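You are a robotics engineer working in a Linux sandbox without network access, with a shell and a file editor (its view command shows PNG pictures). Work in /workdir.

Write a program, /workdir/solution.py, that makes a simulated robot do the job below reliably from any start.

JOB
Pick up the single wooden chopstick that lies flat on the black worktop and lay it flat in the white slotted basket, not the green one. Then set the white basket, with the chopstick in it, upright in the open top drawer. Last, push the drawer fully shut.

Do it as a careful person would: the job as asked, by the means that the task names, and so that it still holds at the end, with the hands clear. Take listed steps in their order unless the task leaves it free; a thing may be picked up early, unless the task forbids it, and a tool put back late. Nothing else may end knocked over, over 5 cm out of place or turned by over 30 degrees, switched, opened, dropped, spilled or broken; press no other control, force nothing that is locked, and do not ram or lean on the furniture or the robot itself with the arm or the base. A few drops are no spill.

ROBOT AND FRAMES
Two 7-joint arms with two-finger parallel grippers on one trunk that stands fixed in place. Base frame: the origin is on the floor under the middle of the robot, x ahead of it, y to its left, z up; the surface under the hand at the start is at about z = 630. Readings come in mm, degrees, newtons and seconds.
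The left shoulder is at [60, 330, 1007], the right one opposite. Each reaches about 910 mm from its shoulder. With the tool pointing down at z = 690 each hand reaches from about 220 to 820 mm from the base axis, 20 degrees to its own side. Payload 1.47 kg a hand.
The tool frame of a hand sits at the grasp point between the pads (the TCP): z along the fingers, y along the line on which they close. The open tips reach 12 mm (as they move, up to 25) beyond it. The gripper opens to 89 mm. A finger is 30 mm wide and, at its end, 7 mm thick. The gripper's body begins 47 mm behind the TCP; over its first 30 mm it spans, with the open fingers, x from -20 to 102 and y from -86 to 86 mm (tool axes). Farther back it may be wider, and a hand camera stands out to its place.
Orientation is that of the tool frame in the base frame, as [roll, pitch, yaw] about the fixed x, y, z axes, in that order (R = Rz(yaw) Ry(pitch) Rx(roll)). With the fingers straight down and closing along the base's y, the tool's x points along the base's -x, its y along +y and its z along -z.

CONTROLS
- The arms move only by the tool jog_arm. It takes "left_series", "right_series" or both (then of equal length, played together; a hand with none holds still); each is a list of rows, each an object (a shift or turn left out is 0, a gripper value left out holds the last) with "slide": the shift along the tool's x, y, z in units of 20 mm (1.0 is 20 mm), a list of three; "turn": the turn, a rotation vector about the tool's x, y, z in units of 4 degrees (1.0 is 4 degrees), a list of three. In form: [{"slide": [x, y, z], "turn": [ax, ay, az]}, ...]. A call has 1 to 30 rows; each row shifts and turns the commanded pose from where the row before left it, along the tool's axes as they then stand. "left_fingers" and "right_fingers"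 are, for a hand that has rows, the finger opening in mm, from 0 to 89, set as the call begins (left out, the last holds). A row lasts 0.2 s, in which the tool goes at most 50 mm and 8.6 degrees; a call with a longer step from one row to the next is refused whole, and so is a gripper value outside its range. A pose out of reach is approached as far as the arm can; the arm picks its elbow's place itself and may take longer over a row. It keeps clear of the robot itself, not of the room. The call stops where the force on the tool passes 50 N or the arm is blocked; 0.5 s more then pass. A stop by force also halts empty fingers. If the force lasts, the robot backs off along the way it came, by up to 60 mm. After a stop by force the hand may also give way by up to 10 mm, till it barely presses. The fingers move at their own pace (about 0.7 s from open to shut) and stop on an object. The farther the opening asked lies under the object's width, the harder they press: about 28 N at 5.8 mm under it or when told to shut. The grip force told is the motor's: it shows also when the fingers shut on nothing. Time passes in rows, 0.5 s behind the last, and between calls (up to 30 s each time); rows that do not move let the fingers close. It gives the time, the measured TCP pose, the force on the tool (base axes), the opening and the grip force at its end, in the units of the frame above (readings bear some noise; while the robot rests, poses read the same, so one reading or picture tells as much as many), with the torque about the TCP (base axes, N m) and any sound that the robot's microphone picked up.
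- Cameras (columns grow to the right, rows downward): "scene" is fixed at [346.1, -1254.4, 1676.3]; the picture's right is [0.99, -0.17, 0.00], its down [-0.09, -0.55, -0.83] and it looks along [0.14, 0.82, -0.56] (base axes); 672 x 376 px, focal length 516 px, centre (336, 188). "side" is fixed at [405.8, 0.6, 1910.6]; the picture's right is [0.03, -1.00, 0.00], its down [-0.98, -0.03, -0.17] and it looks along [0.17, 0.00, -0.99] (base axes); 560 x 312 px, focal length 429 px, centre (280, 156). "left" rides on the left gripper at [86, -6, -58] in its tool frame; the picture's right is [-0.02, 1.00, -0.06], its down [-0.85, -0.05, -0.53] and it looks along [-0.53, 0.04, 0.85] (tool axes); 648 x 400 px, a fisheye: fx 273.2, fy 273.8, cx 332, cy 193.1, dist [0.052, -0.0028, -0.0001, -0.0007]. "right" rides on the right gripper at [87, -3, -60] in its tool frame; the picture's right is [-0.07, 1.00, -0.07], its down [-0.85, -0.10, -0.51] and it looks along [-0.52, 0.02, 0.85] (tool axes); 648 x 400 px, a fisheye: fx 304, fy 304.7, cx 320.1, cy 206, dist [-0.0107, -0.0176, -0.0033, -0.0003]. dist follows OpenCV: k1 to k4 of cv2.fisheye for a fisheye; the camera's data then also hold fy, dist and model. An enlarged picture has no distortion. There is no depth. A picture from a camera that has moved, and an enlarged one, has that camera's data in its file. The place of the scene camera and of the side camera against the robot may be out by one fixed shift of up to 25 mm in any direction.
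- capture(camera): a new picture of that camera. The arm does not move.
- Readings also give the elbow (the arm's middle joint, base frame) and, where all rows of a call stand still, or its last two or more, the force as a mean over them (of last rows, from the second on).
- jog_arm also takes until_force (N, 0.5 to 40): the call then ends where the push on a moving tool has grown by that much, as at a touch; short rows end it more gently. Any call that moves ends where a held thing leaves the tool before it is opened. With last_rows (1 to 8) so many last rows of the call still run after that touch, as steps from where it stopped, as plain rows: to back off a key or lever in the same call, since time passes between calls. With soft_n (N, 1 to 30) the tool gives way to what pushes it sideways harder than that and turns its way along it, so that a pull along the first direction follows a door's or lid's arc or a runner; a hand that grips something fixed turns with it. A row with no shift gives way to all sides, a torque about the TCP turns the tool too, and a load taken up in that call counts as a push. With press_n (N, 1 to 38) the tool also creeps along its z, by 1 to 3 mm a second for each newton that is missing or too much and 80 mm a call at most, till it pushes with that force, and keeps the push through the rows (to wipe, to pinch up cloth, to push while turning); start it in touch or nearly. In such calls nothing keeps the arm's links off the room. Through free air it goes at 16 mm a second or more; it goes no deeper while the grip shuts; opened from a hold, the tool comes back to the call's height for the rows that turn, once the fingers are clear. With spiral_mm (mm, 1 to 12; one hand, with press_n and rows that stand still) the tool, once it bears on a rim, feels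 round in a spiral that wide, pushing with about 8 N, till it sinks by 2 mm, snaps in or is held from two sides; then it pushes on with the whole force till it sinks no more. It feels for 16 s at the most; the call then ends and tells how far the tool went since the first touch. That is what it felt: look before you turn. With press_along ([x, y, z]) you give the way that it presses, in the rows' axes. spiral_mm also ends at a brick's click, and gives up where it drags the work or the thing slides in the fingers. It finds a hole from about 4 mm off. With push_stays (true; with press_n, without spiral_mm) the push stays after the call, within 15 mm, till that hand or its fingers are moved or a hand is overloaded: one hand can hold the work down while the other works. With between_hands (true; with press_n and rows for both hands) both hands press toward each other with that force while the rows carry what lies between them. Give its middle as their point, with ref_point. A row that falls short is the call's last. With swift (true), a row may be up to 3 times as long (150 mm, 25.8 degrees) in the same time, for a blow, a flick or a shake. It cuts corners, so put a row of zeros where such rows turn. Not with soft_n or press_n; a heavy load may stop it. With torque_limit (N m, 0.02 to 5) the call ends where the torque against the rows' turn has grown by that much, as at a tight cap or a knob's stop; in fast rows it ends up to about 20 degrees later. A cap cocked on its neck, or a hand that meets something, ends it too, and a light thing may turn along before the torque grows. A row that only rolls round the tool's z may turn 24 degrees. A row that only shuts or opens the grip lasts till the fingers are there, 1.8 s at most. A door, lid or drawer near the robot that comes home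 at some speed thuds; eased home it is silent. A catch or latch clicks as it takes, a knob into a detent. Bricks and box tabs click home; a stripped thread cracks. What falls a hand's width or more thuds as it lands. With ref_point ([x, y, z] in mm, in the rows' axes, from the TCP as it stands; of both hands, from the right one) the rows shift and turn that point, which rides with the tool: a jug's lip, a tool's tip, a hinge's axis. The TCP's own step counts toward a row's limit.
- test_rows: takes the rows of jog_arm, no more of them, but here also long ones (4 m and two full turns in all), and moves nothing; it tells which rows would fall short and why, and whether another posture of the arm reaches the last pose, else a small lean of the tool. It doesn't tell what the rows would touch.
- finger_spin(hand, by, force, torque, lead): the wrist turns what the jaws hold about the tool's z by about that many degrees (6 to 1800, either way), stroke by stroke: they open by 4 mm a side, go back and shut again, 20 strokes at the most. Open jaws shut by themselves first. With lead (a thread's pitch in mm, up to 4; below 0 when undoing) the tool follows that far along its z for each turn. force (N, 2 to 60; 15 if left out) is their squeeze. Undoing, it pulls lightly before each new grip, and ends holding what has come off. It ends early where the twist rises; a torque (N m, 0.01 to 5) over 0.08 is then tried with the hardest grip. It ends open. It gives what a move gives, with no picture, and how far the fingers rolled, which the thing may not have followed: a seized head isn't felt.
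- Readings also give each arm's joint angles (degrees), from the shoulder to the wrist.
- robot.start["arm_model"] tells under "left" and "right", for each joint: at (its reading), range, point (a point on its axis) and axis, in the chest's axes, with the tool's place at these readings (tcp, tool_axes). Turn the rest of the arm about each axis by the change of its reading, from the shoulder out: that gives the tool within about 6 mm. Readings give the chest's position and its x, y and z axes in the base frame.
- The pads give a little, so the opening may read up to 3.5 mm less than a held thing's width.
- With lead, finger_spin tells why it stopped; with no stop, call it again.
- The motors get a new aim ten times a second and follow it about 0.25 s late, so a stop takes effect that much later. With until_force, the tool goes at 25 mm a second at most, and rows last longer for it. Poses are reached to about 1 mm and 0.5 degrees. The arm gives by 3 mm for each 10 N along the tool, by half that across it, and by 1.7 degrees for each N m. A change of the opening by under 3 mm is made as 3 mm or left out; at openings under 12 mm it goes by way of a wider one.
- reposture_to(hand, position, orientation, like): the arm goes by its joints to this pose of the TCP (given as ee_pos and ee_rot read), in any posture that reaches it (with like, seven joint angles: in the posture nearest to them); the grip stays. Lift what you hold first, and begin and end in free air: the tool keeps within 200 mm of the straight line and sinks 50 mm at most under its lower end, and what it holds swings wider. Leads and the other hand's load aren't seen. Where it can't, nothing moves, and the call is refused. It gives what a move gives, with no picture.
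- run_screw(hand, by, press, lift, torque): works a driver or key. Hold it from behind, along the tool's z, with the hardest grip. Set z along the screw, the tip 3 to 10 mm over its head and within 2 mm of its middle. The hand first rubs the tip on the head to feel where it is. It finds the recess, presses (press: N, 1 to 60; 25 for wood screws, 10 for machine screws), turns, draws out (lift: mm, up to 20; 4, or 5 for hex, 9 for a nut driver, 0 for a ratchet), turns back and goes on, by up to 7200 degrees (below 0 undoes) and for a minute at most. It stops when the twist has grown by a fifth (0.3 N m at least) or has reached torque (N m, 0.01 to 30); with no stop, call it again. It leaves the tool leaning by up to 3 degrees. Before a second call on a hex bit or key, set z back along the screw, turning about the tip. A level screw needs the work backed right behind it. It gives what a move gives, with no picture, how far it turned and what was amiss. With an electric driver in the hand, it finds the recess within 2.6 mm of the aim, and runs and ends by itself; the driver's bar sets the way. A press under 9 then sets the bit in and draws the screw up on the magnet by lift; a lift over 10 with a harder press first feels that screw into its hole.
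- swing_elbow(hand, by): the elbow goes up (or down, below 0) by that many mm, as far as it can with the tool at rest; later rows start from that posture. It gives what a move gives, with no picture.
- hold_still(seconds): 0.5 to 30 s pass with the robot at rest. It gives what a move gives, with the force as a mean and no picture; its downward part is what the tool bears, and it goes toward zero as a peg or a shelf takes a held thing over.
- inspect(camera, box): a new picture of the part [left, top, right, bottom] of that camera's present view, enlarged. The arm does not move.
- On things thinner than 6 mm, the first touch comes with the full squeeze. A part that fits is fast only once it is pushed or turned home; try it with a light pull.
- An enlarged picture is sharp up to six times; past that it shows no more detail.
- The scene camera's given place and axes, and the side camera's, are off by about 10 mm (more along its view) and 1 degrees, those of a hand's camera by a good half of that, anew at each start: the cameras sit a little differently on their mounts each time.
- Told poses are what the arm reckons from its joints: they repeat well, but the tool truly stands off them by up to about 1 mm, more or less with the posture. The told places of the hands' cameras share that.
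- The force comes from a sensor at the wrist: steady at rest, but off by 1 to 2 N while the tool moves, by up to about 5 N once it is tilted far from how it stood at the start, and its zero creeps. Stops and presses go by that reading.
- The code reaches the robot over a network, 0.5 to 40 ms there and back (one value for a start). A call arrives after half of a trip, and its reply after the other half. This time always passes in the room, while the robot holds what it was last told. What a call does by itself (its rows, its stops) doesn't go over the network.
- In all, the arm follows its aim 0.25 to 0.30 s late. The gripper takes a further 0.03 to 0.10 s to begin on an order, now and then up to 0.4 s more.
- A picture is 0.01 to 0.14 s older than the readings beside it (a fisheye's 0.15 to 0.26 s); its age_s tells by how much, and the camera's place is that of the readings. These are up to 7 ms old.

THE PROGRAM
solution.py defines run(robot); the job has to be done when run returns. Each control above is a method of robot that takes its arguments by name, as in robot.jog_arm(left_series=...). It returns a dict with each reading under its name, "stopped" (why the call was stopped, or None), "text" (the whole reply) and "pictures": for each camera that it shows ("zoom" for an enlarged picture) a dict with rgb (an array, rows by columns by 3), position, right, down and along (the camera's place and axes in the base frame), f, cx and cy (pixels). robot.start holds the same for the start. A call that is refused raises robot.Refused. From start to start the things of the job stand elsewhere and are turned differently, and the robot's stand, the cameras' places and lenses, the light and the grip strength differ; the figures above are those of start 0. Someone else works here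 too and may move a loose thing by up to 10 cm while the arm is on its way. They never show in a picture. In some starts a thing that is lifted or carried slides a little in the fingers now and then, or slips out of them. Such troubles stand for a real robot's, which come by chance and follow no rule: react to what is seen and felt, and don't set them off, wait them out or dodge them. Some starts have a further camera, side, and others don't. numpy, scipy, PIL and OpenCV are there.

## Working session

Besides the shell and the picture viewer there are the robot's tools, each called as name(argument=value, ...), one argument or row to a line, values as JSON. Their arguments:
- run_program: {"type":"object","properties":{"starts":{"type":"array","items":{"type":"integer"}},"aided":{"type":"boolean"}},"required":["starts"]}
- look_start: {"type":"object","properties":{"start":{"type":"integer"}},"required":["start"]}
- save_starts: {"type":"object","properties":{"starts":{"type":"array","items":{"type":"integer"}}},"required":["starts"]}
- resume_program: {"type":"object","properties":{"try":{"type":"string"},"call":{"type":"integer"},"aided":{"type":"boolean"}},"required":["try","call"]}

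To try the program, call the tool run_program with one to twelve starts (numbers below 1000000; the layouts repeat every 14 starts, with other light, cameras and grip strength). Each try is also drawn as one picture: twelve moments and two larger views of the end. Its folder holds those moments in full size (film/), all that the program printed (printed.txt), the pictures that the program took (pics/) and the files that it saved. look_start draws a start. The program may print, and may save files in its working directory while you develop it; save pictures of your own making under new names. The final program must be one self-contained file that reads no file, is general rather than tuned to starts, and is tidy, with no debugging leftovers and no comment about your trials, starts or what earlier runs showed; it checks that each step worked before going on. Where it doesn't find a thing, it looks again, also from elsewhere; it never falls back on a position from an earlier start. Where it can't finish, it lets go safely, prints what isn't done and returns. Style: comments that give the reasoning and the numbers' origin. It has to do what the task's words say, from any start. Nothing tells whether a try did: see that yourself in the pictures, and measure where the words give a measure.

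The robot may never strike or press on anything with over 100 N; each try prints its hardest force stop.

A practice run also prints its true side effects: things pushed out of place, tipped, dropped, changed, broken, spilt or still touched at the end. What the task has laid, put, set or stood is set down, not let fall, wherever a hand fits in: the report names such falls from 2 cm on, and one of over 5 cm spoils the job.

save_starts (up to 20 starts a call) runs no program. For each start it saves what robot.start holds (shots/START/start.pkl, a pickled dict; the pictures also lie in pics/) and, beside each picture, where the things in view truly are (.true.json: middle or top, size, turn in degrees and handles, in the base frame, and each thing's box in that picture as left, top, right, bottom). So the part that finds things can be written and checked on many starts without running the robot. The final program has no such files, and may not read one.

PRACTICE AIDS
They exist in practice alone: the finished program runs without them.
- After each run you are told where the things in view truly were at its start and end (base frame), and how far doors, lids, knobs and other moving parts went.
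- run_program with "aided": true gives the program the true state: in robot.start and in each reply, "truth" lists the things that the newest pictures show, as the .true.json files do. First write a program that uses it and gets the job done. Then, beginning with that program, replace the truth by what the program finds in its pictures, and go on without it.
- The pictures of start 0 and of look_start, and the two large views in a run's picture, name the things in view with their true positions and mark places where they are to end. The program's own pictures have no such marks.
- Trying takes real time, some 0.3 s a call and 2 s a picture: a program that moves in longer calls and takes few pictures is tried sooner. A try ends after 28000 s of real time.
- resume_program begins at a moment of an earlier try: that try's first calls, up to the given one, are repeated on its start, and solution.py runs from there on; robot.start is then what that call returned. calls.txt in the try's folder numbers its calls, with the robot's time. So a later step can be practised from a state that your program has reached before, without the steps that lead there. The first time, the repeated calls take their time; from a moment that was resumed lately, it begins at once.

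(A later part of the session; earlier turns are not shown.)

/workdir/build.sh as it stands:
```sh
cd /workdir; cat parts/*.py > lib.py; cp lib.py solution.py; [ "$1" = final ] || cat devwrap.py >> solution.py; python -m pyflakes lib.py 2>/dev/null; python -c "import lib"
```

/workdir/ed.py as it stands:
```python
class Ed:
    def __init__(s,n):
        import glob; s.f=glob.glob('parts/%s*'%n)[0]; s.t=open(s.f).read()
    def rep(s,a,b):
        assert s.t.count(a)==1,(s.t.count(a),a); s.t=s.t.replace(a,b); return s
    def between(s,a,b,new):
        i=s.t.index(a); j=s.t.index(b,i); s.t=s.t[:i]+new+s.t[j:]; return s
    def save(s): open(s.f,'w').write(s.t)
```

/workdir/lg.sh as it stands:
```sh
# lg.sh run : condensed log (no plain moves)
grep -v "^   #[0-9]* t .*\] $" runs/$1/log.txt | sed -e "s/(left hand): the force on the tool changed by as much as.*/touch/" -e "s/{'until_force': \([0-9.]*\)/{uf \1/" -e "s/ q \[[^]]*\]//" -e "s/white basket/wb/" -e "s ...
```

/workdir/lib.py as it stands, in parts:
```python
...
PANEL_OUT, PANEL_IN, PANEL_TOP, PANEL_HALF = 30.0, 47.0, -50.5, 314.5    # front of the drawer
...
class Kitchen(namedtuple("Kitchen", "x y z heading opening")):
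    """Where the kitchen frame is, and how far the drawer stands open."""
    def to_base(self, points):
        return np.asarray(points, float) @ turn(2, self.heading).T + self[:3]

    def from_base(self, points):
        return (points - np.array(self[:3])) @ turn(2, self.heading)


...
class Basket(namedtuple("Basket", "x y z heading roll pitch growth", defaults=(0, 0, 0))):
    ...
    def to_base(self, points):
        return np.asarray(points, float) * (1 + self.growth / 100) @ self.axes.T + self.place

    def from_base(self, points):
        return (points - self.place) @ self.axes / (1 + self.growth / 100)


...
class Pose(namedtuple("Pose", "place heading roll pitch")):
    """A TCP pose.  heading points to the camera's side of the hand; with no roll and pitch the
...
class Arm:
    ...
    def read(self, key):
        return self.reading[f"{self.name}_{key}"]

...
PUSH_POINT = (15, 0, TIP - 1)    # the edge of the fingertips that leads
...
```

```bash
cd /workdir && sh lg.sh 039_start3022 200 | grep -B1 -A1 "see_held_basket" | head -12; grep -A8 "hover_over_basket" runs/039_start3022/log.txt | head -16 | cut -c1-150
```

```text
   #24 PIC 3 (wb,[764.  31. 885.],66.0,) tilt (0,0)
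see_held_basket ->  exp B(767.5,29.0,878.2,66.1,-0.00,0.10,1.70) got B(764.3,30.4,879.8,66.1,-0.00,0.11,1.70) q 0.83
   #28 PIC 4 (wb,[768.  31. 855.],0.00,) tilt (0,0)
see_held_basket ->  exp B(767.6,34.8,877.5,0.41,-0.00,0.21,1.70) got B(768.4,30.6,849.5,0.44,-0.01,-0.00,1.70) q 0.87
   #31 PIC 5 (wb,[768.  36. 881.],0.00,) tilt (2,0)
see_held_basket ->  exp B(768.5,33.9,877.3,0.06,0.09,0.00,1.70) got B(768.0,34.5,874.0,0.04,0.09,0.17,1.70) q 0.80
   #35 t 82.7 l 30 {uf 6.0} [742.1  88.6 921.8] F [-0.4  0.6  0.5] o 2.80 {'stopped': 'row 24 touch
--
   #91 PIC 14 (wb,[764.  35. 881.],0.00,) tilt (1,0)
see_held_basket ->  exp B(765.5,34.7,878.7,-0.06,0.00,0.50,-0.08) got B(764.9,34.3,875.5,0.06,0.88,0.50,-0.08) q 0.66
   #96 PIC 15 (wb,[ 479. -304.  886.],-90.0,) tilt (1)
see_held_basket ->  exp B(479.1,-305.4,880.6,-89.9,0.38,0.40,-0.08) got B(479.6,-304.4,881.6,-90.0,0.15,0.40,-0.08) q 0.61
hover_over_basket -> (BasketGrip(90,-1,-20,-10),Pose([709.3  28.  893.2],66.1,-8.3,-10))
   #19 t 55.2 l 5 {'left_fingers': 22.0} [709.7  28.2 938.1] F [-0.2  0.4  0.2] o 21.6 q [ 20  51  18  50 -26  74 104] 
   #20 t 58.1 l 12 {'until_force': 3.0} [708.5  28.1 893.4] F [-0.1 -0.1 -0.3] o 21.6 q [ 19  51  18  58 -26  68 105] 
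   #21 t 59.6 l 3 {'left_fingers': 0.0} [708.5  28.4 893.6] F [0.1 0.1 0.1] o 2.80 q [ 19  51  18  58 -26  68 105] 
   #22 t 61.6 l 7  [708.5  28.1 924.3] F [-0.2  0.6 -0.7] o 2.80 q [ 19  50  18  53 -26  72 104] 
   #24 PIC 3 (white basket,[764.  31. 885.],66.0,) tilt (0,0)
see_held_basket ->  exp Basket(767.5,29.0,878.2,66.1,-0.00,0.10,1.70) got Basket(764.3,30.4,879.8,66.1,-0.00,0.11,1.70) q 0.83
   #25 t 64.3 l 5  [662.1  26.3 922.7] F [0.5 0.3 1. ] o 2.80 q [ 16  39  21  73 -27  65 109] 
   #26 t 70.3 l 27  [742.9  84.6 921.8] F [-0.2 -0.2 -0.5] o 2.80 q [  0  51  34  59 -24  64  30] 
--
hover_over_basket -> (BasketGrip(180,-1,0,0),Pose([628.5  35.  894. ],89.9,-8.3,0))
   #86 t 166.4 l 5 {'left_fingers': 22.0} [628.6  35.6 938.4] F [-0.1  0.6  0.2] o 21.6 q [ 11  31  23  84 -18  61 129] 
   #87 t 169.3 l 12 {'until_force': 3.0} [627.9  35.6 893.4] F [-0.1  0.9 -0.2] o 21.6 q [ 12  33  22  87 -19  56 129] 
   #88 t 170.8 l 3 {'left_fingers': 0.0} [628.6  35.4 895.2] F [-0.1  0.7  2.4] o 2.80 q [ 10  34  24  87 -21  56 130] 
   #89 t 172.8 l 7  [628.5  35.1 924. ] F [ 0.1  0.2 -0.6] o 2.80 q [ 10  32  24  84 -19  60 129] 
   #91 PIC 14 (white basket,[764.  35. 881.],0.00,) tilt (1,0)
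```

```bash
cd /workdir && sh build.sh final && cp -r parts keep/parts_040 && cp solution.py keep/solution_040.py && grep -c "DEV\|pickle\|open(" solution.py; python -c "
import random; random.seed(5)
print([random.randrange(400,70000)*14+k for k in list(range(14))*2+[12,1,0,6,11,3,5,10]])"
```

```text
0
[474334, 663503, 978224, 58817, 860024, 462607, 100750, 293419, 213340, 687843, 866344, 458063, 704296, 192723, 463120, 29653, 403300, 754561, 518452, 339715, 720222, 298473, 137600, 260241, 821880, 238095, 248274, 8861, 15356, 389943, 401002, 309952, 311105, 536469, 581145, 370562]
```

run_program(
  starts=[474334,663503,978224,58817,860024,462607,100750,293419,213340,687843,866344,458063],
)

```text
start 474334: the program ran to its end; ended at 176 s after 75 calls; force stops 0; side effects: none; picture: runs/040_start474334/film.png
truly, at the start (base frame, mm): chopstick middle [784.0, 301.0, 853.0], turned -28.0 degrees; white basket top [702.0, 18.0, 853.0], turned -99.0 degrees; slotted basket middle [706.0, 18.0, 874.0], turned -99.0 degrees; top drawer inside top [558.0, -400.0, 630.0], turned -96.0 degrees; top drawer middle [548.0, -399.0, 663.0], slid to 280.0 (shut 0.0, open 420.0)
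truly, at the end (base frame, mm): chopstick middle [792.0, -348.0, 637.0], turned -96.0 degrees; slotted basket middle [790.0, -345.0, 653.0], turned -95.0 degrees; top drawer middle [826.0, -426.0, 663.0], slid to -0.0 (shut 0.0, open 420.0)
truly, parts that move: top drawer slides from 0 (shut) to 420 (open) mm: 280 at the start, 0 to 280 on the way, -0 at the end; kitchen scale tare button slides from 0 (shut) to 2 (open) mm: -0 at the start, -0 to -0 on the way, -0 at the end; middle drawer slides from 0 (shut) to 420 (open) mm: 0 at the start, 0 to 0 on the way, 0 at the end
Done: the chopstick is in the white basket, and that is in the shut drawer.

start 663503: the program ran to its end; ended at 182 s after 83 calls; force stops 0; side effects: none; picture: runs/040_start663503/film.png
truly, at the start (base frame, mm): chopstick middle [803.0, 350.0, 845.0], turned 89.0 degrees; white basket top [731.0, 93.0, 845.0], turned -171.0 degrees; slotted basket middle [732.0, 89.0, 865.0], turned -171.0 degrees; top drawer inside top [586.0, -288.0, 621.0], turned -92.0 degrees; top drawer middle [575.0, -288.0, 655.0], slid to 280.0 (shut 0.0, open 420.0)
truly, at the end (base frame, mm): chopstick middle [819.0, -296.0, 629.0], turned 91.0 degrees; slotted basket middle [807.0, -296.0, 645.0], turned 89.0 degrees; top drawer middle [855.0, -297.0, 655.0], slid to -0.0 (shut 0.0, open 420.0)
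truly, parts that move: top drawer slides from 0 (shut) to 420 (open) mm: 280 at the start, 0 to 280 on the way, -0 at the end; kitchen scale tare button slides from 0 (shut) to 2 (open) mm: -0 at the start, -0 to -0 on the way, -0 at the end; middle drawer slides from 0 (shut) to 420 (open) mm: 0 at the start, 0 to 0 on the way, 0 at the end
Done: the chopstick is in the white basket, and that is in the shut drawer.

start 978224: the program ran to its end; ended at 176 s after 74 calls; force stops 0; side effects: none; picture: runs/040_start978224/film.png
truly, at the start (base frame, mm): chopstick middle [170.0, 944.0, 844.0], turned -67.0 degrees; white basket top [379.0, 684.0, 845.0], turned 108.0 degrees; slotted basket middle [376.0, 683.0, 865.0], turned 108.0 degrees; top drawer inside top [657.0, 256.0, 621.0], turned -40.0 degrees; top drawer middle [650.0, 248.0, 655.0], slid to 280.0 (shut 0.0, open 420.0); kitchen scale tare button middle [228.0, 966.0, 860.0], slid to -0.0 (shut 0.0, open 2.0); kitchen scale middle [306.0, 1032.0, 850.0], turned -82.0 degrees
truly, at the end (base frame, mm): chopstick middle [799.0, 423.0, 628.0], turned 142.0 degrees; slotted basket middle [801.0, 424.0, 645.0], turned -40.0 degrees; top drawer middle [830.0, 462.0, 655.0], slid to -0.0 (shut 0.0, open 420.0)
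truly, parts that move: top drawer slides from 0 (shut) to 420 (open) mm: 280 at the start, -0 to 280 on the way, -0 at the end; kitchen scale tare button slides from 0 (shut) to 2 (open) mm: -0 at the start, -0 to -0 on the way, -0 at the end
Done: the chopstick is in the white basket, and that is in the shut drawer.

start 58817: the program ran to its end; ended at 176 s after 75 calls; force stops 0; side effects: none; picture: runs/040_start58817/film.png
truly, at the start (base frame, mm): chopstick middle [773.0, 308.0, 848.0], turned 27.0 degrees; white basket top [711.0, -12.0, 849.0], turned 65.0 degrees; slotted basket middle [708.0, -10.0, 869.0], turned 65.0 degrees; top drawer inside top [518.0, -257.0, 625.0], turned -93.0 degrees; top drawer middle [507.0, -256.0, 659.0], slid to 307.2 (shut 0.0, open 420.0)
truly, at the end (base frame, mm): chopstick middle [792.0, -270.0, 632.0], turned -93.0 degrees; slotted basket middle [778.0, -269.0, 649.0], turned 88.0 degrees; top drawer middle [814.0, -270.0, 659.0], slid to -0.0 (shut 0.0, open 420.0)
truly, parts that move: top drawer slides from 0 (shut) to 420 (open) mm: 307.2 at the start, -0 to 307.2 on the way, -0 at the end; kitchen scale tare button slides from 0 (shut) to 2 (open) mm: -0 at the start, -0 to -0 on the way, -0 at the end; crockery cupboard door turns from 0 (shut) to 92 (open) degrees: 0 at the start, 0 to 0 on the way, 0 at the end
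Done: the chopstick is in the white basket, and that is in the shut drawer.

start 860024: the program ran to its end; ended at 167 s after 75 calls; force stops 0; side effects: none; picture: runs/040_start860024/film.png
truly, at the start (base frame, mm): chopstick middle [417.0, 789.0, 843.0], turned -82.0 degrees; white basket top [678.0, 387.0, 844.0], turned -74.0 degrees; slotted basket middle [681.0, 388.0, 864.0], turned -74.0 degrees; top drawer inside top [695.0, 145.0, 620.0], turned -51.0 degrees; top drawer middle [687.0, 138.0, 654.0], slid to 294.7 (shut 0.0, open 420.0)
truly, at the end (base frame, mm): chopstick middle [901.0, 312.0, 627.0], turned -53.0 degrees; slotted basket middle [894.0, 307.0, 644.0], turned -51.0 degrees; top drawer middle [915.0, 324.0, 654.0], slid to -0.0 (shut 0.0, open 420.0)
truly, parts that move: top drawer slides from 0 (shut) to 420 (open) mm: 294.7 at the start, 0 to 294.7 on the way, -0 at the end; kitchen scale tare button slides from 0 (shut) to 2 (open) mm: -0 at the start, -0 to -0 on the way, -0 at the end; middle drawer slides from 0 (shut) to 420 (open) mm: 0 at the start, 0 to 0 on the way, 0 at the end
Done: the chopstick is in the white basket, and that is in the shut drawer.

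start 462607: the program ran to its end; ended at 187 s after 90 calls; force stops 0; side effects: none; picture: runs/040_start462607/film.png
truly, at the start (base frame, mm): chopstick middle [547.0, 713.0, 849.0], turned -27.0 degrees; white basket top [518.0, 544.0, 849.0], turned -64.0 degrees; slotted basket middle [521.0, 545.0, 869.0], turned -64.0 degrees; top drawer inside top [625.0, 219.0, 625.0], turned -45.0 degrees; top drawer middle [618.0, 211.0, 659.0], slid to 304.4 (shut 0.0, open 420.0)
truly, at the end (base frame, mm): chopstick middle [782.0, 373.0, 633.0], turned -46.0 degrees; slotted basket middle [776.0, 366.0, 649.0], turned -45.0 degrees; top drawer middle [833.0, 426.0, 659.0], slid to -0.0 (shut 0.0, open 420.0)
truly, parts that move: top drawer slides from 0 (shut) to 420 (open) mm: 304.4 at the start, 0 to 304.4 on the way, -0 at the end; kitchen scale tare button slides from 0 (shut) to 2 (open) mm: -0 at the start, -0 to -0 on the way, -0 at the end
Done: the chopstick is in the white basket, and that is in the shut drawer.

start 100750: the program ran to its end; ended at 179 s after 83 calls; force stops 0; side effects: none; picture: runs/040_start100750/film.png
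truly, at the start (base frame, mm): chopstick middle [754.0, 427.0, 851.0], turned -82.0 degrees; white basket top [792.0, 22.0, 851.0], turned 176.0 degrees; slotted basket middle [791.0, 19.0, 871.0], turned 176.0 degrees; top drawer inside top [646.0, -249.0, 627.0], turned -88.0 degrees; top drawer middle [635.0, -249.0, 661.0], slid to 280.0 (shut 0.0, open 420.0)
truly, at the end (base frame, mm): chopstick middle [805.0, -162.0, 634.0], turned 93.0 degrees; slotted basket middle [795.0, -164.0, 651.0], turned 92.0 degrees; top drawer middle [915.0, -239.0, 661.0], slid to -0.0 (shut 0.0, open 420.0)
truly, parts that move: top drawer slides from 0 (shut) to 420 (open) mm: 280 at the start, 0 to 280 on the way, -0 at the end; kitchen scale tare button slides from 0 (shut) to 2 (open) mm: -0 at the start, -0 to -0 on the way, -0 at the end; middle drawer slides from 0 (shut) to 420 (open) mm: 0 at the start, 0 to 0 on the way, 0 at the end
Done: the chopstick is in the white basket, and that is in the shut drawer.

start 293419: the program ran to its end; ended at 189 s after 83 calls; force stops 0; side effects: none; picture: runs/040_start293419/film.png
truly, at the start (base frame, mm): chopstick middle [749.0, 530.0, 860.0], turned 157.0 degrees; white basket top [791.0, 227.0, 860.0], turned -157.0 degrees; slotted basket middle [793.0, 224.0, 881.0], turned -157.0 degrees; top drawer inside top [660.0, -271.0, 637.0], turned -91.0 degrees; top drawer middle [650.0, -271.0, 670.0], slid to 254.6 (shut 0.0, open 420.0)
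truly, at the end (base frame, mm): chopstick middle [799.0, -276.0, 644.0], turned 92.0 degrees; slotted basket middle [784.0, -279.0, 660.0], turned 90.0 degrees; top drawer middle [904.0, -274.0, 670.0], slid to -0.0 (shut 0.0, open 420.0)
truly, parts that move: top drawer slides from 0 (shut) to 420 (open) mm: 254.6 at the start, -0 to 254.6 on the way, -0 at the end; kitchen scale tare button slides from 0 (shut) to 2 (open) mm: -0 at the start, -0 to -0 on the way, -0 at the end
Done: the chopstick is in the white basket, and that is in the shut drawer.

start 213340: the program ran to its end; ended at 163 s after 73 calls; force stops 0; side effects: none; picture: runs/040_start213340/film.png
truly, at the start (base frame, mm): chopstick middle [708.0, 196.0, 851.0], turned 164.0 degrees; white basket top [652.0, -79.0, 852.0], turned -85.0 degrees; slotted basket middle [656.0, -78.0, 872.0], turned -85.0 degrees; top drawer inside top [535.0, -276.0, 628.0], turned -95.0 degrees; top drawer middle [525.0, -275.0, 662.0], slid to 280.0 (shut 0.0, open 420.0)
truly, at the end (base frame, mm): chopstick middle [761.0, -273.0, 635.0], turned 86.0 degrees; slotted basket middle [759.0, -275.0, 652.0], turned -94.0 degrees; top drawer middle [804.0, -297.0, 662.0], slid to -0.0 (shut 0.0, open 420.0)
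truly, parts that move: top drawer slides from 0 (shut) to 420 (open) mm: 280 at the start, -0 to 280 on the way, -0 at the end; kitchen scale tare button slides from 0 (shut) to 2 (open) mm: -0 at the start, -0 to -0 on the way, -0 at the end; middle drawer slides from 0 (shut) to 420 (open) mm: 0 at the start, 0 to 0 on the way, 0 at the end
Done: the chopstick is in the white basket, and that is in the shut drawer.

start 687843: the program ran to its end; ended at 169 s after 75 calls; force stops 0; side effects: none; picture: runs/040_start687843/film.png
truly, at the start (base frame, mm): chopstick middle [360.0, 797.0, 846.0], turned -121.0 degrees; white basket top [531.0, 570.0, 847.0], turned -25.0 degrees; slotted basket middle [532.0, 573.0, 867.0], turned -25.0 degrees; top drawer inside top [653.0, 147.0, 623.0], turned -52.0 degrees; top drawer middle [644.0, 140.0, 657.0], slid to 304.0 (shut 0.0, open 420.0)
truly, at the end (base frame, mm): chopstick middle [816.0, 276.0, 630.0], turned 129.0 degrees; slotted basket middle [812.0, 273.0, 647.0], turned -51.0 degrees; top drawer middle [884.0, 327.0, 657.0], slid to -0.0 (shut 0.0, open 420.0)
truly, parts that move: top drawer slides from 0 (shut) to 420 (open) mm: 304 at the start, 0 to 304 on the way, -0 at the end; kitchen scale tare button slides from 0 (shut) to 2 (open) mm: -0 at the start, -0 to -0 on the way, -0 at the end; middle drawer slides from 0 (shut) to 420 (open) mm: 0 at the start, 0 to 0 on the way, 0 at the end
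Done: the chopstick is in the white basket, and that is in the shut drawer.

start 866344: the program ran to its end; ended at 223 s after 92 calls; force stops 0; side effects: none; picture: runs/040_start866344/film.png
truly, at the start (base frame, mm): chopstick middle [857.0, 317.0, 850.0], turned 178.0 degrees; white basket top [757.0, -104.0, 851.0], turned -32.0 degrees; slotted basket middle [759.0, -101.0, 871.0], turned -32.0 degrees; top drawer inside top [612.0, -300.0, 627.0], turned -89.0 degrees; top drawer middle [601.0, -300.0, 661.0], slid to 269.3 (shut 0.0, open 420.0)
truly, at the end (base frame, mm): chopstick middle [779.0, -300.0, 634.0], turned 92.0 degrees; slotted basket middle [771.0, -302.0, 651.0], turned -89.0 degrees; top drawer middle [870.0, -295.0, 661.0], slid to -0.0 (shut 0.0, open 420.0)
truly, parts that move: top drawer slides from 0 (shut) to 420 (open) mm: 269.3 at the start, 0 to 269.3 on the way, -0 at the end; kitchen scale tare button slides from 0 (shut) to 2 (open) mm: -0 at the start, -0 to -0 on the way, -0 at the end
Trouble: the drawer stopped 8 mm from shut.
Done: the chopstick is in the white basket, and that is in the shut drawer.

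start 458063: the program ran to its end; ended at 214 s after 106 calls; force stops 0; side effects: none; picture: runs/040_start458063/film.png
truly, at the start (base frame, mm): chopstick middle [763.0, 504.0, 845.0], turned -16.0 degrees; white basket top [749.0, -95.0, 845.0], turned -52.0 degrees; slotted basket middle [752.0, -92.0, 865.0], turned -52.0 degrees; top drawer inside top [594.0, -323.0, 621.0], turned -91.0 degrees; top drawer middle [583.0, -323.0, 655.0], slid to 280.0 (shut 0.0, open 420.0)
truly, at the end (base frame, mm): chopstick middle [813.0, -291.0, 629.0], turned -89.0 degrees; slotted basket middle [822.0, -290.0, 645.0], turned -91.0 degrees; top drawer middle [863.0, -328.0, 655.0], slid to -0.0 (shut 0.0, open 420.0)
truly, parts that move: top drawer slides from 0 (shut) to 420 (open) mm: 280 at the start, -0 to 280 on the way, -0 at the end; kitchen scale tare button slides from 0 (shut) to 2 (open) mm: -0 at the start, -0 to -0 on the way, -0 at the end; middle drawer slides from 0 (shut) to 420 (open) mm: 0 at the start, 0 to 0 on the way, 0 at the end
Trouble: the left arm was stopped: stopped in row 9 (left hand): the held thing left the tool; the commanded pose is now the measured one.
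Done: the chopstick is in the white basket, and that is in the shut drawer.
```

```bash
cd /workdir && awk '{printf "%s:%s%s ",$1,$2,($4=="capture"?"C":"")}' runs/040_start458063/calls.txt; echo; echo; tail -32 runs/040_start866344/calls.txt | awk '{printf "%s:%s%s ",$1,$2,($4=="capture"?"C":"")}'; sh build.sh
```

```text
1:7.4 2:11.5 3:15.7 4:16.4 5:16.4C 6:22.9 7:23.7 8:23.7C 9:25.3 10:26.7 11:28.0 12:34.3 13:35.1 14:36.4 15:39.1 16:39.9 17:39.9C 18:44.3 19:48.6 20:49.3 21:49.4C 22:50.6 23:53.0 24:54.3 25:57.5 26:58.2 27:58.2C 28:59.2 29:60.5 30:63.3 31:65.0 32:66.8 33:67.5 34:67.5C 35:71.8 36:72.5 37:72.5C 38:76.2 39:76.9 40:76.9C 41:78.6 42:81.5 43:83.1 44:85.0 45:85.7 46:85.7C 47:87.4 48:89.4 49:91.6 50:94.5 51:96.0 52:96.0C 53:98.7 54:100.6 55:101.4 56:101.4C 57:104.0 58:107.0 59:107.7 60:107.7C 61:110.3 62:114.9 63:115.6 64:115.6C 65:120.2 66:120.9 67:120.9C 68:124.0 69:124.8 70:124.8C 71:128.2 72:128.9 73:128.9C 74:130.6 75:133.6 76:135.1 77:137.0 78:137.8 79:137.8C 80:139.2 81:143.5 82:144.3 83:144.3C 84:145.6 85:152.1 86:155.5 87:156.2 88:156.2C 89:157.5 90:158.6 91:163.5 92:164.8 93:167.0 94:172.5 95:174.9 96:175.6 97:175.6C 98:177.6 99:180.6 100:187.2 101:188.2 102:194.7 103:201.1 104:206.9 105:209.6 106:214.4 

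61:119.0 62:119.0C 63:120.3 64:121.5 65:126.5 66:127.8 67:130.0 68:135.6 69:138.9 70:139.7 71:139.7C 72:141.8 73:144.9 74:151.5 75:152.2 76:158.8 77:165.0 78:168.2 79:170.9 80:175.1 81:178.0 82:182.8 83:185.5 84:192.1 85:192.8 86:199.4 87:205.6 88:208.8 89:211.5 90:215.5 91:218.3 92:223.0 
```

View /workdir/runs/040_start458063/film.png

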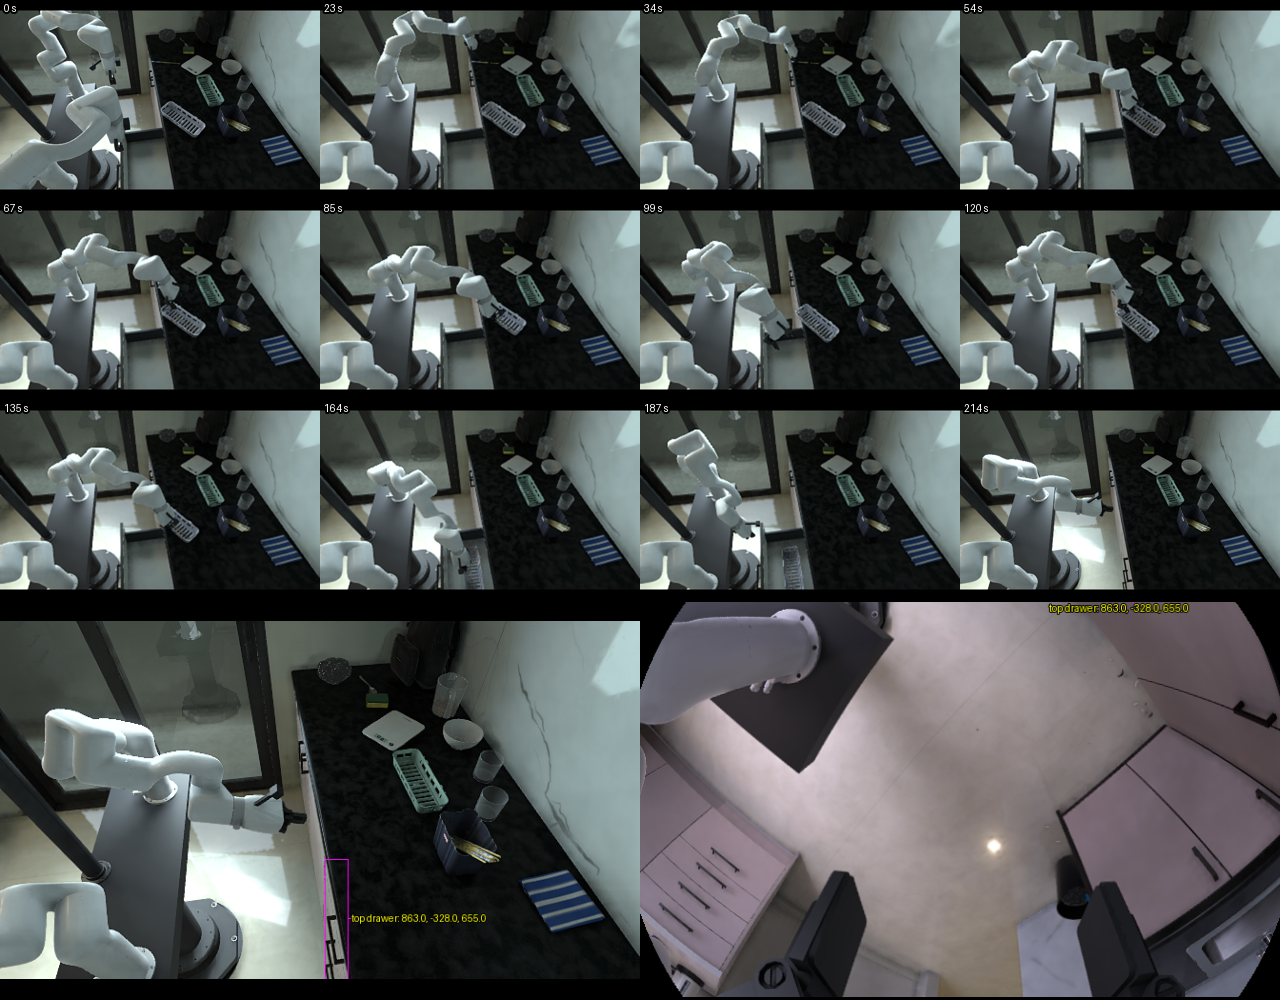

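run_program(
  starts=[866344,458063],
  aided=true,
)

```text
start 866344: the program ran to its end; ended at 554 s after 173 calls; force stops 0; side effects: none; picture: runs/041_start866344/film.png
truly, at the start (base frame, mm): chopstick middle [857.0, 317.0, 850.0], turned 178.0 degrees; white basket top [757.0, -104.0, 851.0], turned -32.0 degrees; slotted basket middle [759.0, -101.0, 871.0], turned -32.0 degrees; top drawer inside top [612.0, -300.0, 627.0], turned -89.0 degrees; top drawer middle [601.0, -300.0, 661.0], slid to 269.3 (shut 0.0, open 420.0)
truly, at the end (base frame, mm): chopstick middle [782.0, -301.0, 634.0], turned 91.0 degrees; slotted basket middle [770.0, -303.0, 651.0], turned -89.0 degrees; top drawer middle [870.0, -295.0, 661.0], slid to -0.0 (shut 0.0, open 420.0)
truly, parts that move: top drawer slides from 0 (shut) to 420 (open) mm: 269.3 at the start, 0 to 269.3 on the way, -0 at the end; kitchen scale tare button slides from 0 (shut) to 2 (open) mm: -0 at the start, -0 to -0 on the way, -0 at the end
Trouble: the drawer stopped 8 mm from shut.
Trouble: the drawer stopped 8 mm from shut.
Trouble: the drawer stopped 9 mm from shut.
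Trouble: the drawer stopped 9 mm from shut.
Trouble: the drawer stopped 9 mm from shut.
Trouble: the drawer stopped 8 mm from shut.
Trouble: the drawer stopped 8 mm from shut.
Trouble: the drawer stopped 8 mm from shut.
Trouble: the drawer stopped 8 mm from shut.
Trouble: the drawer stopped 8 mm from shut.
Not done: the drawer is not shut.

start 458063: the program ran to its end; ended at 164 s after 73 calls; force stops 0; side effects: none; picture: runs/041_start458063/film.png
truly, at the start (base frame, mm): chopstick middle [763.0, 504.0, 845.0], turned -16.0 degrees; white basket top [749.0, -95.0, 845.0], turned -52.0 degrees; slotted basket middle [752.0, -92.0, 865.0], turned -52.0 degrees; top drawer inside top [594.0, -323.0, 621.0], turned -91.0 degrees; top drawer middle [583.0, -323.0, 655.0], slid to 280.0 (shut 0.0, open 420.0)
truly, at the end (base frame, mm): chopstick middle [827.0, -332.0, 629.0], turned -92.0 degrees; slotted basket middle [821.0, -330.0, 645.0], turned -91.0 degrees; top drawer middle [863.0, -328.0, 655.0], slid to -0.0 (shut 0.0, open 420.0)
truly, parts that move: top drawer slides from 0 (shut) to 420 (open) mm: 280 at the start, 0 to 280 on the way, -0 at the end; kitchen scale tare button slides from 0 (shut) to 2 (open) mm: -0 at the start, -0 to -0 on the way, -0 at the end; middle drawer slides from 0 (shut) to 420 (open) mm: 0 at the start, 0 to 0 on the way, 0 at the end
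Done: the chopstick is in the white basket, and that is in the shut drawer.
```

```bash
cd /workdir && sh lg.sh 041_start866344 170 | grep "camera_shift\|kitchen\|Kitchen\|touch_down\|heard\|PIC [0-2] \|pinch\|uf 12\|uf 25\|find_white\|see_basket" | head -24; python - <<'E'
import glob,re,numpy as np
from lib import *
out=[]
for run in sorted(glob.glob('runs/0[34]*')):
    try: L=open(run+'/log.txt').read()
    except Exception: continue
    k=re.findall(r'measure_drawer -> None Kitchen(\(.*?\))',L); m=re.search(r"'until_force': 12\} \[(.*?)\]",L)
    if not(k and m): continue
    K=Kitchen(*eval(k[-1])); sk=re.findall(r'best_arm -> Choice\(.*,\((-?\d+),(-?\d+)\)\)',L)[-1]
    pose=Pose(np.array(m[1].split(),float),K.heading+int(sk[1]),0,-70)
    out.append('%s:%.1f%s'%(run.split('start')[1],PANEL_OUT-K.from_base(pose.to_base(PUSH_POINT))[0],'' if 'click' in L else '!'))
print(*out)
E
```

```text
camera_shift -> [-2.2  2.8 -8.5]
camera_shift -> [-2.5 -5.5 -4.5]
find_kitchen -> Kitchen(619.1,-297.4,843.6,0.99,270.3)
   #5 PIC 0 (chopstick,[857. 317. 850.],178.0,(845.0,855.0)) (wb,[ 757. -104.  851.],-32.0,) tilt (0,0)
camera_shift -> [-2.2  2.8 -8.5]
find_white_basket -> B(764.4,-100.7,843.8,147.3,,0.95) q 0.89
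   #8 PIC 1 (chopstick,[857. 317. 850.],178.0,(845.0,855.0)) (wb,[ 757. -104.  851.],-32.0,) tilt (0,0)
touch_down -> 4.2
   #16 PIC 2 (chopstick,[857. 317. 850.],178.0,(845.0,855.0)) (wb,[ 757. -104.  851.],-32.0,) tilt (0,0)
touch_down -> 0.20
pinch_stick -> None 848.0 5.6
see_basket -> True B(759.5,-104.3,848.0,147.8,,0.76) q 0.79
touch_down -> -0.03
camera_shift -> [-2.2  2.8 -8.5]
see_basket -> True B(761.5,-104.3,848.0,147.8,,0.71) q 0.85
find_kitchen -> Kitchen(624.9,-303.1,847.3,1.05,270.5)
measure_drawer -> None Kitchen(624.7,-303.1,848.0,1.06,270.1)
see_basket -> True B(755.7,-102.3,848.0,147.6,,-0.81) q 0.78
touch_down -> -2.05
   #78 t 164.3 l 28 {uf 40} [608.4 -62.8 757. ] F [-0.3  0.1  0.4] o 0.00 {'heard': 'click'}
   #79 t 167.7 l 30 {uf 12} [614.2 -63.  757.1] F [-1.2  0.4  0.8] o 0.00 {'stopped': 'row 14 touch
   #80 t 171.1 l 30 {uf 25} [614.2 -63.4 757.5] F [-1.1  0.6  0.7] o 0.00 {'stopped': 'row 14 touch
   #89 t 209.9 l 30 {uf 12} [614.1 -63.1 757.3] F [-0.6  0.3  0.2] o 0.00 {'stopped': 'row 15 touch
   #90 t 213.3 l 30 {uf 25} [614.  -64.1 756.7] F [-1.8  0.5  1.3] o 0.00 {'stopped': 'row 14 touch
100:0.7 101:5.1 102:-1.2 103:2.0 104:-1.1 105:0.6 106:-0.1 107:-0.9 108:0.6 109:-3.4 110:1.7 111:3.8 1114:4.2 1115:2.4 1116:0.1 1117:0.6 1118:2.3 1119:2.9 112:0.3 1120:3.5 1121:-1.1 1122:2.2 1123:0.7 113:4.2 2002:-2.7 2003:-0.1 2004:1.7 2005:2.7 2006:0.2 2007:-4.7 2008:-0.9 2009:-3.8 2012:2.3 2013:-0.3 2014:-2.2 2015:3.6 733332:-3.0 265908:0.1 3022:2.2 420012:0.5 560001:1.7 733332:-3.3 840012:-3.0 881245:1.7 3022:1.7 420012:0.3 458063:1.0 866344:8.4
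```

```bash
cd /workdir && python - <<'E'
from ed import Ed
Ed('40').rep('''        self.finger_pictures, self.camera_shift = [], np.zeros(3)
''','''        self.finger_pictures, self.camera_shift = [], np.zeros(3)
        self.clicks = 0    # heard during its moves
''').rep('''        return self.reading["stopped"]
''','''        self.clicks += "click" in str(self.reading.get("heard"))
        return self.reading["stopped"]
''').save()
Ed('60').rep('''        arm, kitchen = self.arm, self.kitchen

        def at(opening):''','''        arm, kitchen, clicks = self.arm, self.kitchen, self.arm.clicks

        def at(opening):''').rep('''        # A drawer takes up to 35 N.  It is eased home, and pressed harder only if it is not yet.
''','''        # A drawer takes up to 35 N.  It is eased home, and pressed harder only till it clicks.
''').rep('''            if gap < 4:    # the kitchen's place is known to about 3
''','''            if arm.clicks > clicks and gap < GAP_DOUBT:
''').rep('if gap > 8 or not touched','if gap > GAP_DOUBT or not touched').rep('''ATTEMPTS = 10
''','''GAP_DOUBT = 13.0           # a hand camera 2 degrees off misplaces the shut drawer by so much
ATTEMPTS = 10
''').save()
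E
sh build.sh; python chk.py | tail -2; grep -n "def shut_drawer" -A28 lib.py
```

```text
[] 0 'n(STEPS[job.steps_done:])}.")\n'
't)\n\n\n# ' 'st\n\n\n# ' 'ne\n\n\n# ' 'e)\n\n\n# ' ' 5\n\n\n# ' '0)\n\n\n# ' 's)\n\n\n# ' 1725:    def shut_drawer(self):
1726-        """Pushes on the drawer's front with the shut fingers till it stands at its shut place."""
1727-        plan = self.best_arm(lambda arm: plan_push(arm, self.kitchen))
1728-        if plan.pose is None:
1729-            raise Hopeless("the drawer's front is out of reach")
1730-        arm, kitchen, clicks = self.arm, self.kitchen, self.arm.clicks
1731-
1732-        def at(opening):
1733-            return push_pose(kitchen, *plan.details, opening)
1734-
1735-        self.rise()
1736-        arm.move(plan.pose.shifted((HOVER - PUSH_Z) * UP), 0)
1737-        if arm.feel(plan.pose, force=5.0, step=5):
1738-            raise Failed("the hand met something in front of the drawer")
1739-        # A drawer takes up to 35 N.  It is eased home, and pressed harder only till it clicks.
1740-        stuck = arm.follow([at(o) for o in np.arange(kitchen.opening + 30, 15, -5)], until_force=40)
1741-        for force in (12, 25, 40):
1742-            touched = stuck or arm.feel(at(-25), force, step=1)
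1743-            gap = PANEL_OUT - kitchen.from_base(arm.pose.to_base(PUSH_POINT))[0]
1744-            if arm.clicks > clicks and gap < GAP_DOUBT:
1745-                break
1746-        arm.follow([at(opening) for opening in np.arange(gap + 6, gap + 70, 6)])
1747-        if gap > GAP_DOUBT or not touched:
1748-            raise Failed(f"the drawer stopped {gap:.0f} mm from shut")
1749-        self.rise()
1750-
1751-
1752-STEPS = ("the chopstick does not lie in the white basket", "the basket is not in the drawer",
1753-         "the drawer is not shut")
```

run_program(
  starts=[866344,2007],
  aided=true,
)

```text
start 866344: the program ran to its end; ended at 177 s after 80 calls; force stops 0; side effects: none; picture: runs/042_start866344/film.png
truly, at the start (base frame, mm): chopstick middle [857.0, 317.0, 850.0], turned 178.0 degrees; white basket top [757.0, -104.0, 851.0], turned -32.0 degrees; slotted basket middle [759.0, -101.0, 871.0], turned -32.0 degrees; top drawer inside top [612.0, -300.0, 627.0], turned -89.0 degrees; top drawer middle [601.0, -300.0, 661.0], slid to 269.3 (shut 0.0, open 420.0)
truly, at the end (base frame, mm): chopstick middle [778.0, -302.0, 634.0], turned 91.0 degrees; slotted basket middle [770.0, -302.0, 651.0], turned -89.0 degrees; top drawer middle [870.0, -295.0, 661.0], slid to -0.0 (shut 0.0, open 420.0)
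truly, parts that move: top drawer slides from 0 (shut) to 420 (open) mm: 269.3 at the start, 0 to 269.3 on the way, -0 at the end; kitchen scale tare button slides from 0 (shut) to 2 (open) mm: -0 at the start, -0 to -0 on the way, -0 at the end
Done: the chopstick is in the white basket, and that is in the shut drawer.

start 2007: the program ran to its end; ended at 168 s after 76 calls; force stops 0; side effects: none; picture: runs/042_start2007/film.png
truly, at the start (base frame, mm): chopstick middle [547.0, 713.0, 849.0], turned -27.0 degrees; white basket top [518.0, 544.0, 849.0], turned -64.0 degrees; slotted basket middle [521.0, 545.0, 869.0], turned -64.0 degrees; top drawer inside top [625.0, 219.0, 625.0], turned -45.0 degrees; top drawer middle [618.0, 211.0, 659.0], slid to 304.4 (shut 0.0, open 420.0)
truly, at the end (base frame, mm): chopstick middle [776.0, 372.0, 633.0], turned -47.0 degrees; slotted basket middle [770.0, 366.0, 649.0], turned -45.0 degrees; top drawer middle [833.0, 426.0, 659.0], slid to -0.0 (shut 0.0, open 420.0)
truly, parts that move: top drawer slides from 0 (shut) to 420 (open) mm: 304.4 at the start, -0 to 304.4 on the way, -0 at the end; kitchen scale tare button slides from 0 (shut) to 2 (open) mm: -0 at the start, -0 to -0 on the way, -0 at the end
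Done: the chopstick is in the white basket, and that is in the shut drawer.
```

```bash
cd /workdir && grep -c "'until_force': 25" runs/042*/log.txt; sh build.sh final && cp -r parts keep/parts_043 && cp solution.py keep/solution_043.py; grep -c "DEV\|pickle\|open(" solution.py
```

```text
runs/042_start2007/log.txt:0
runs/042_start866344/log.txt:0
0
```

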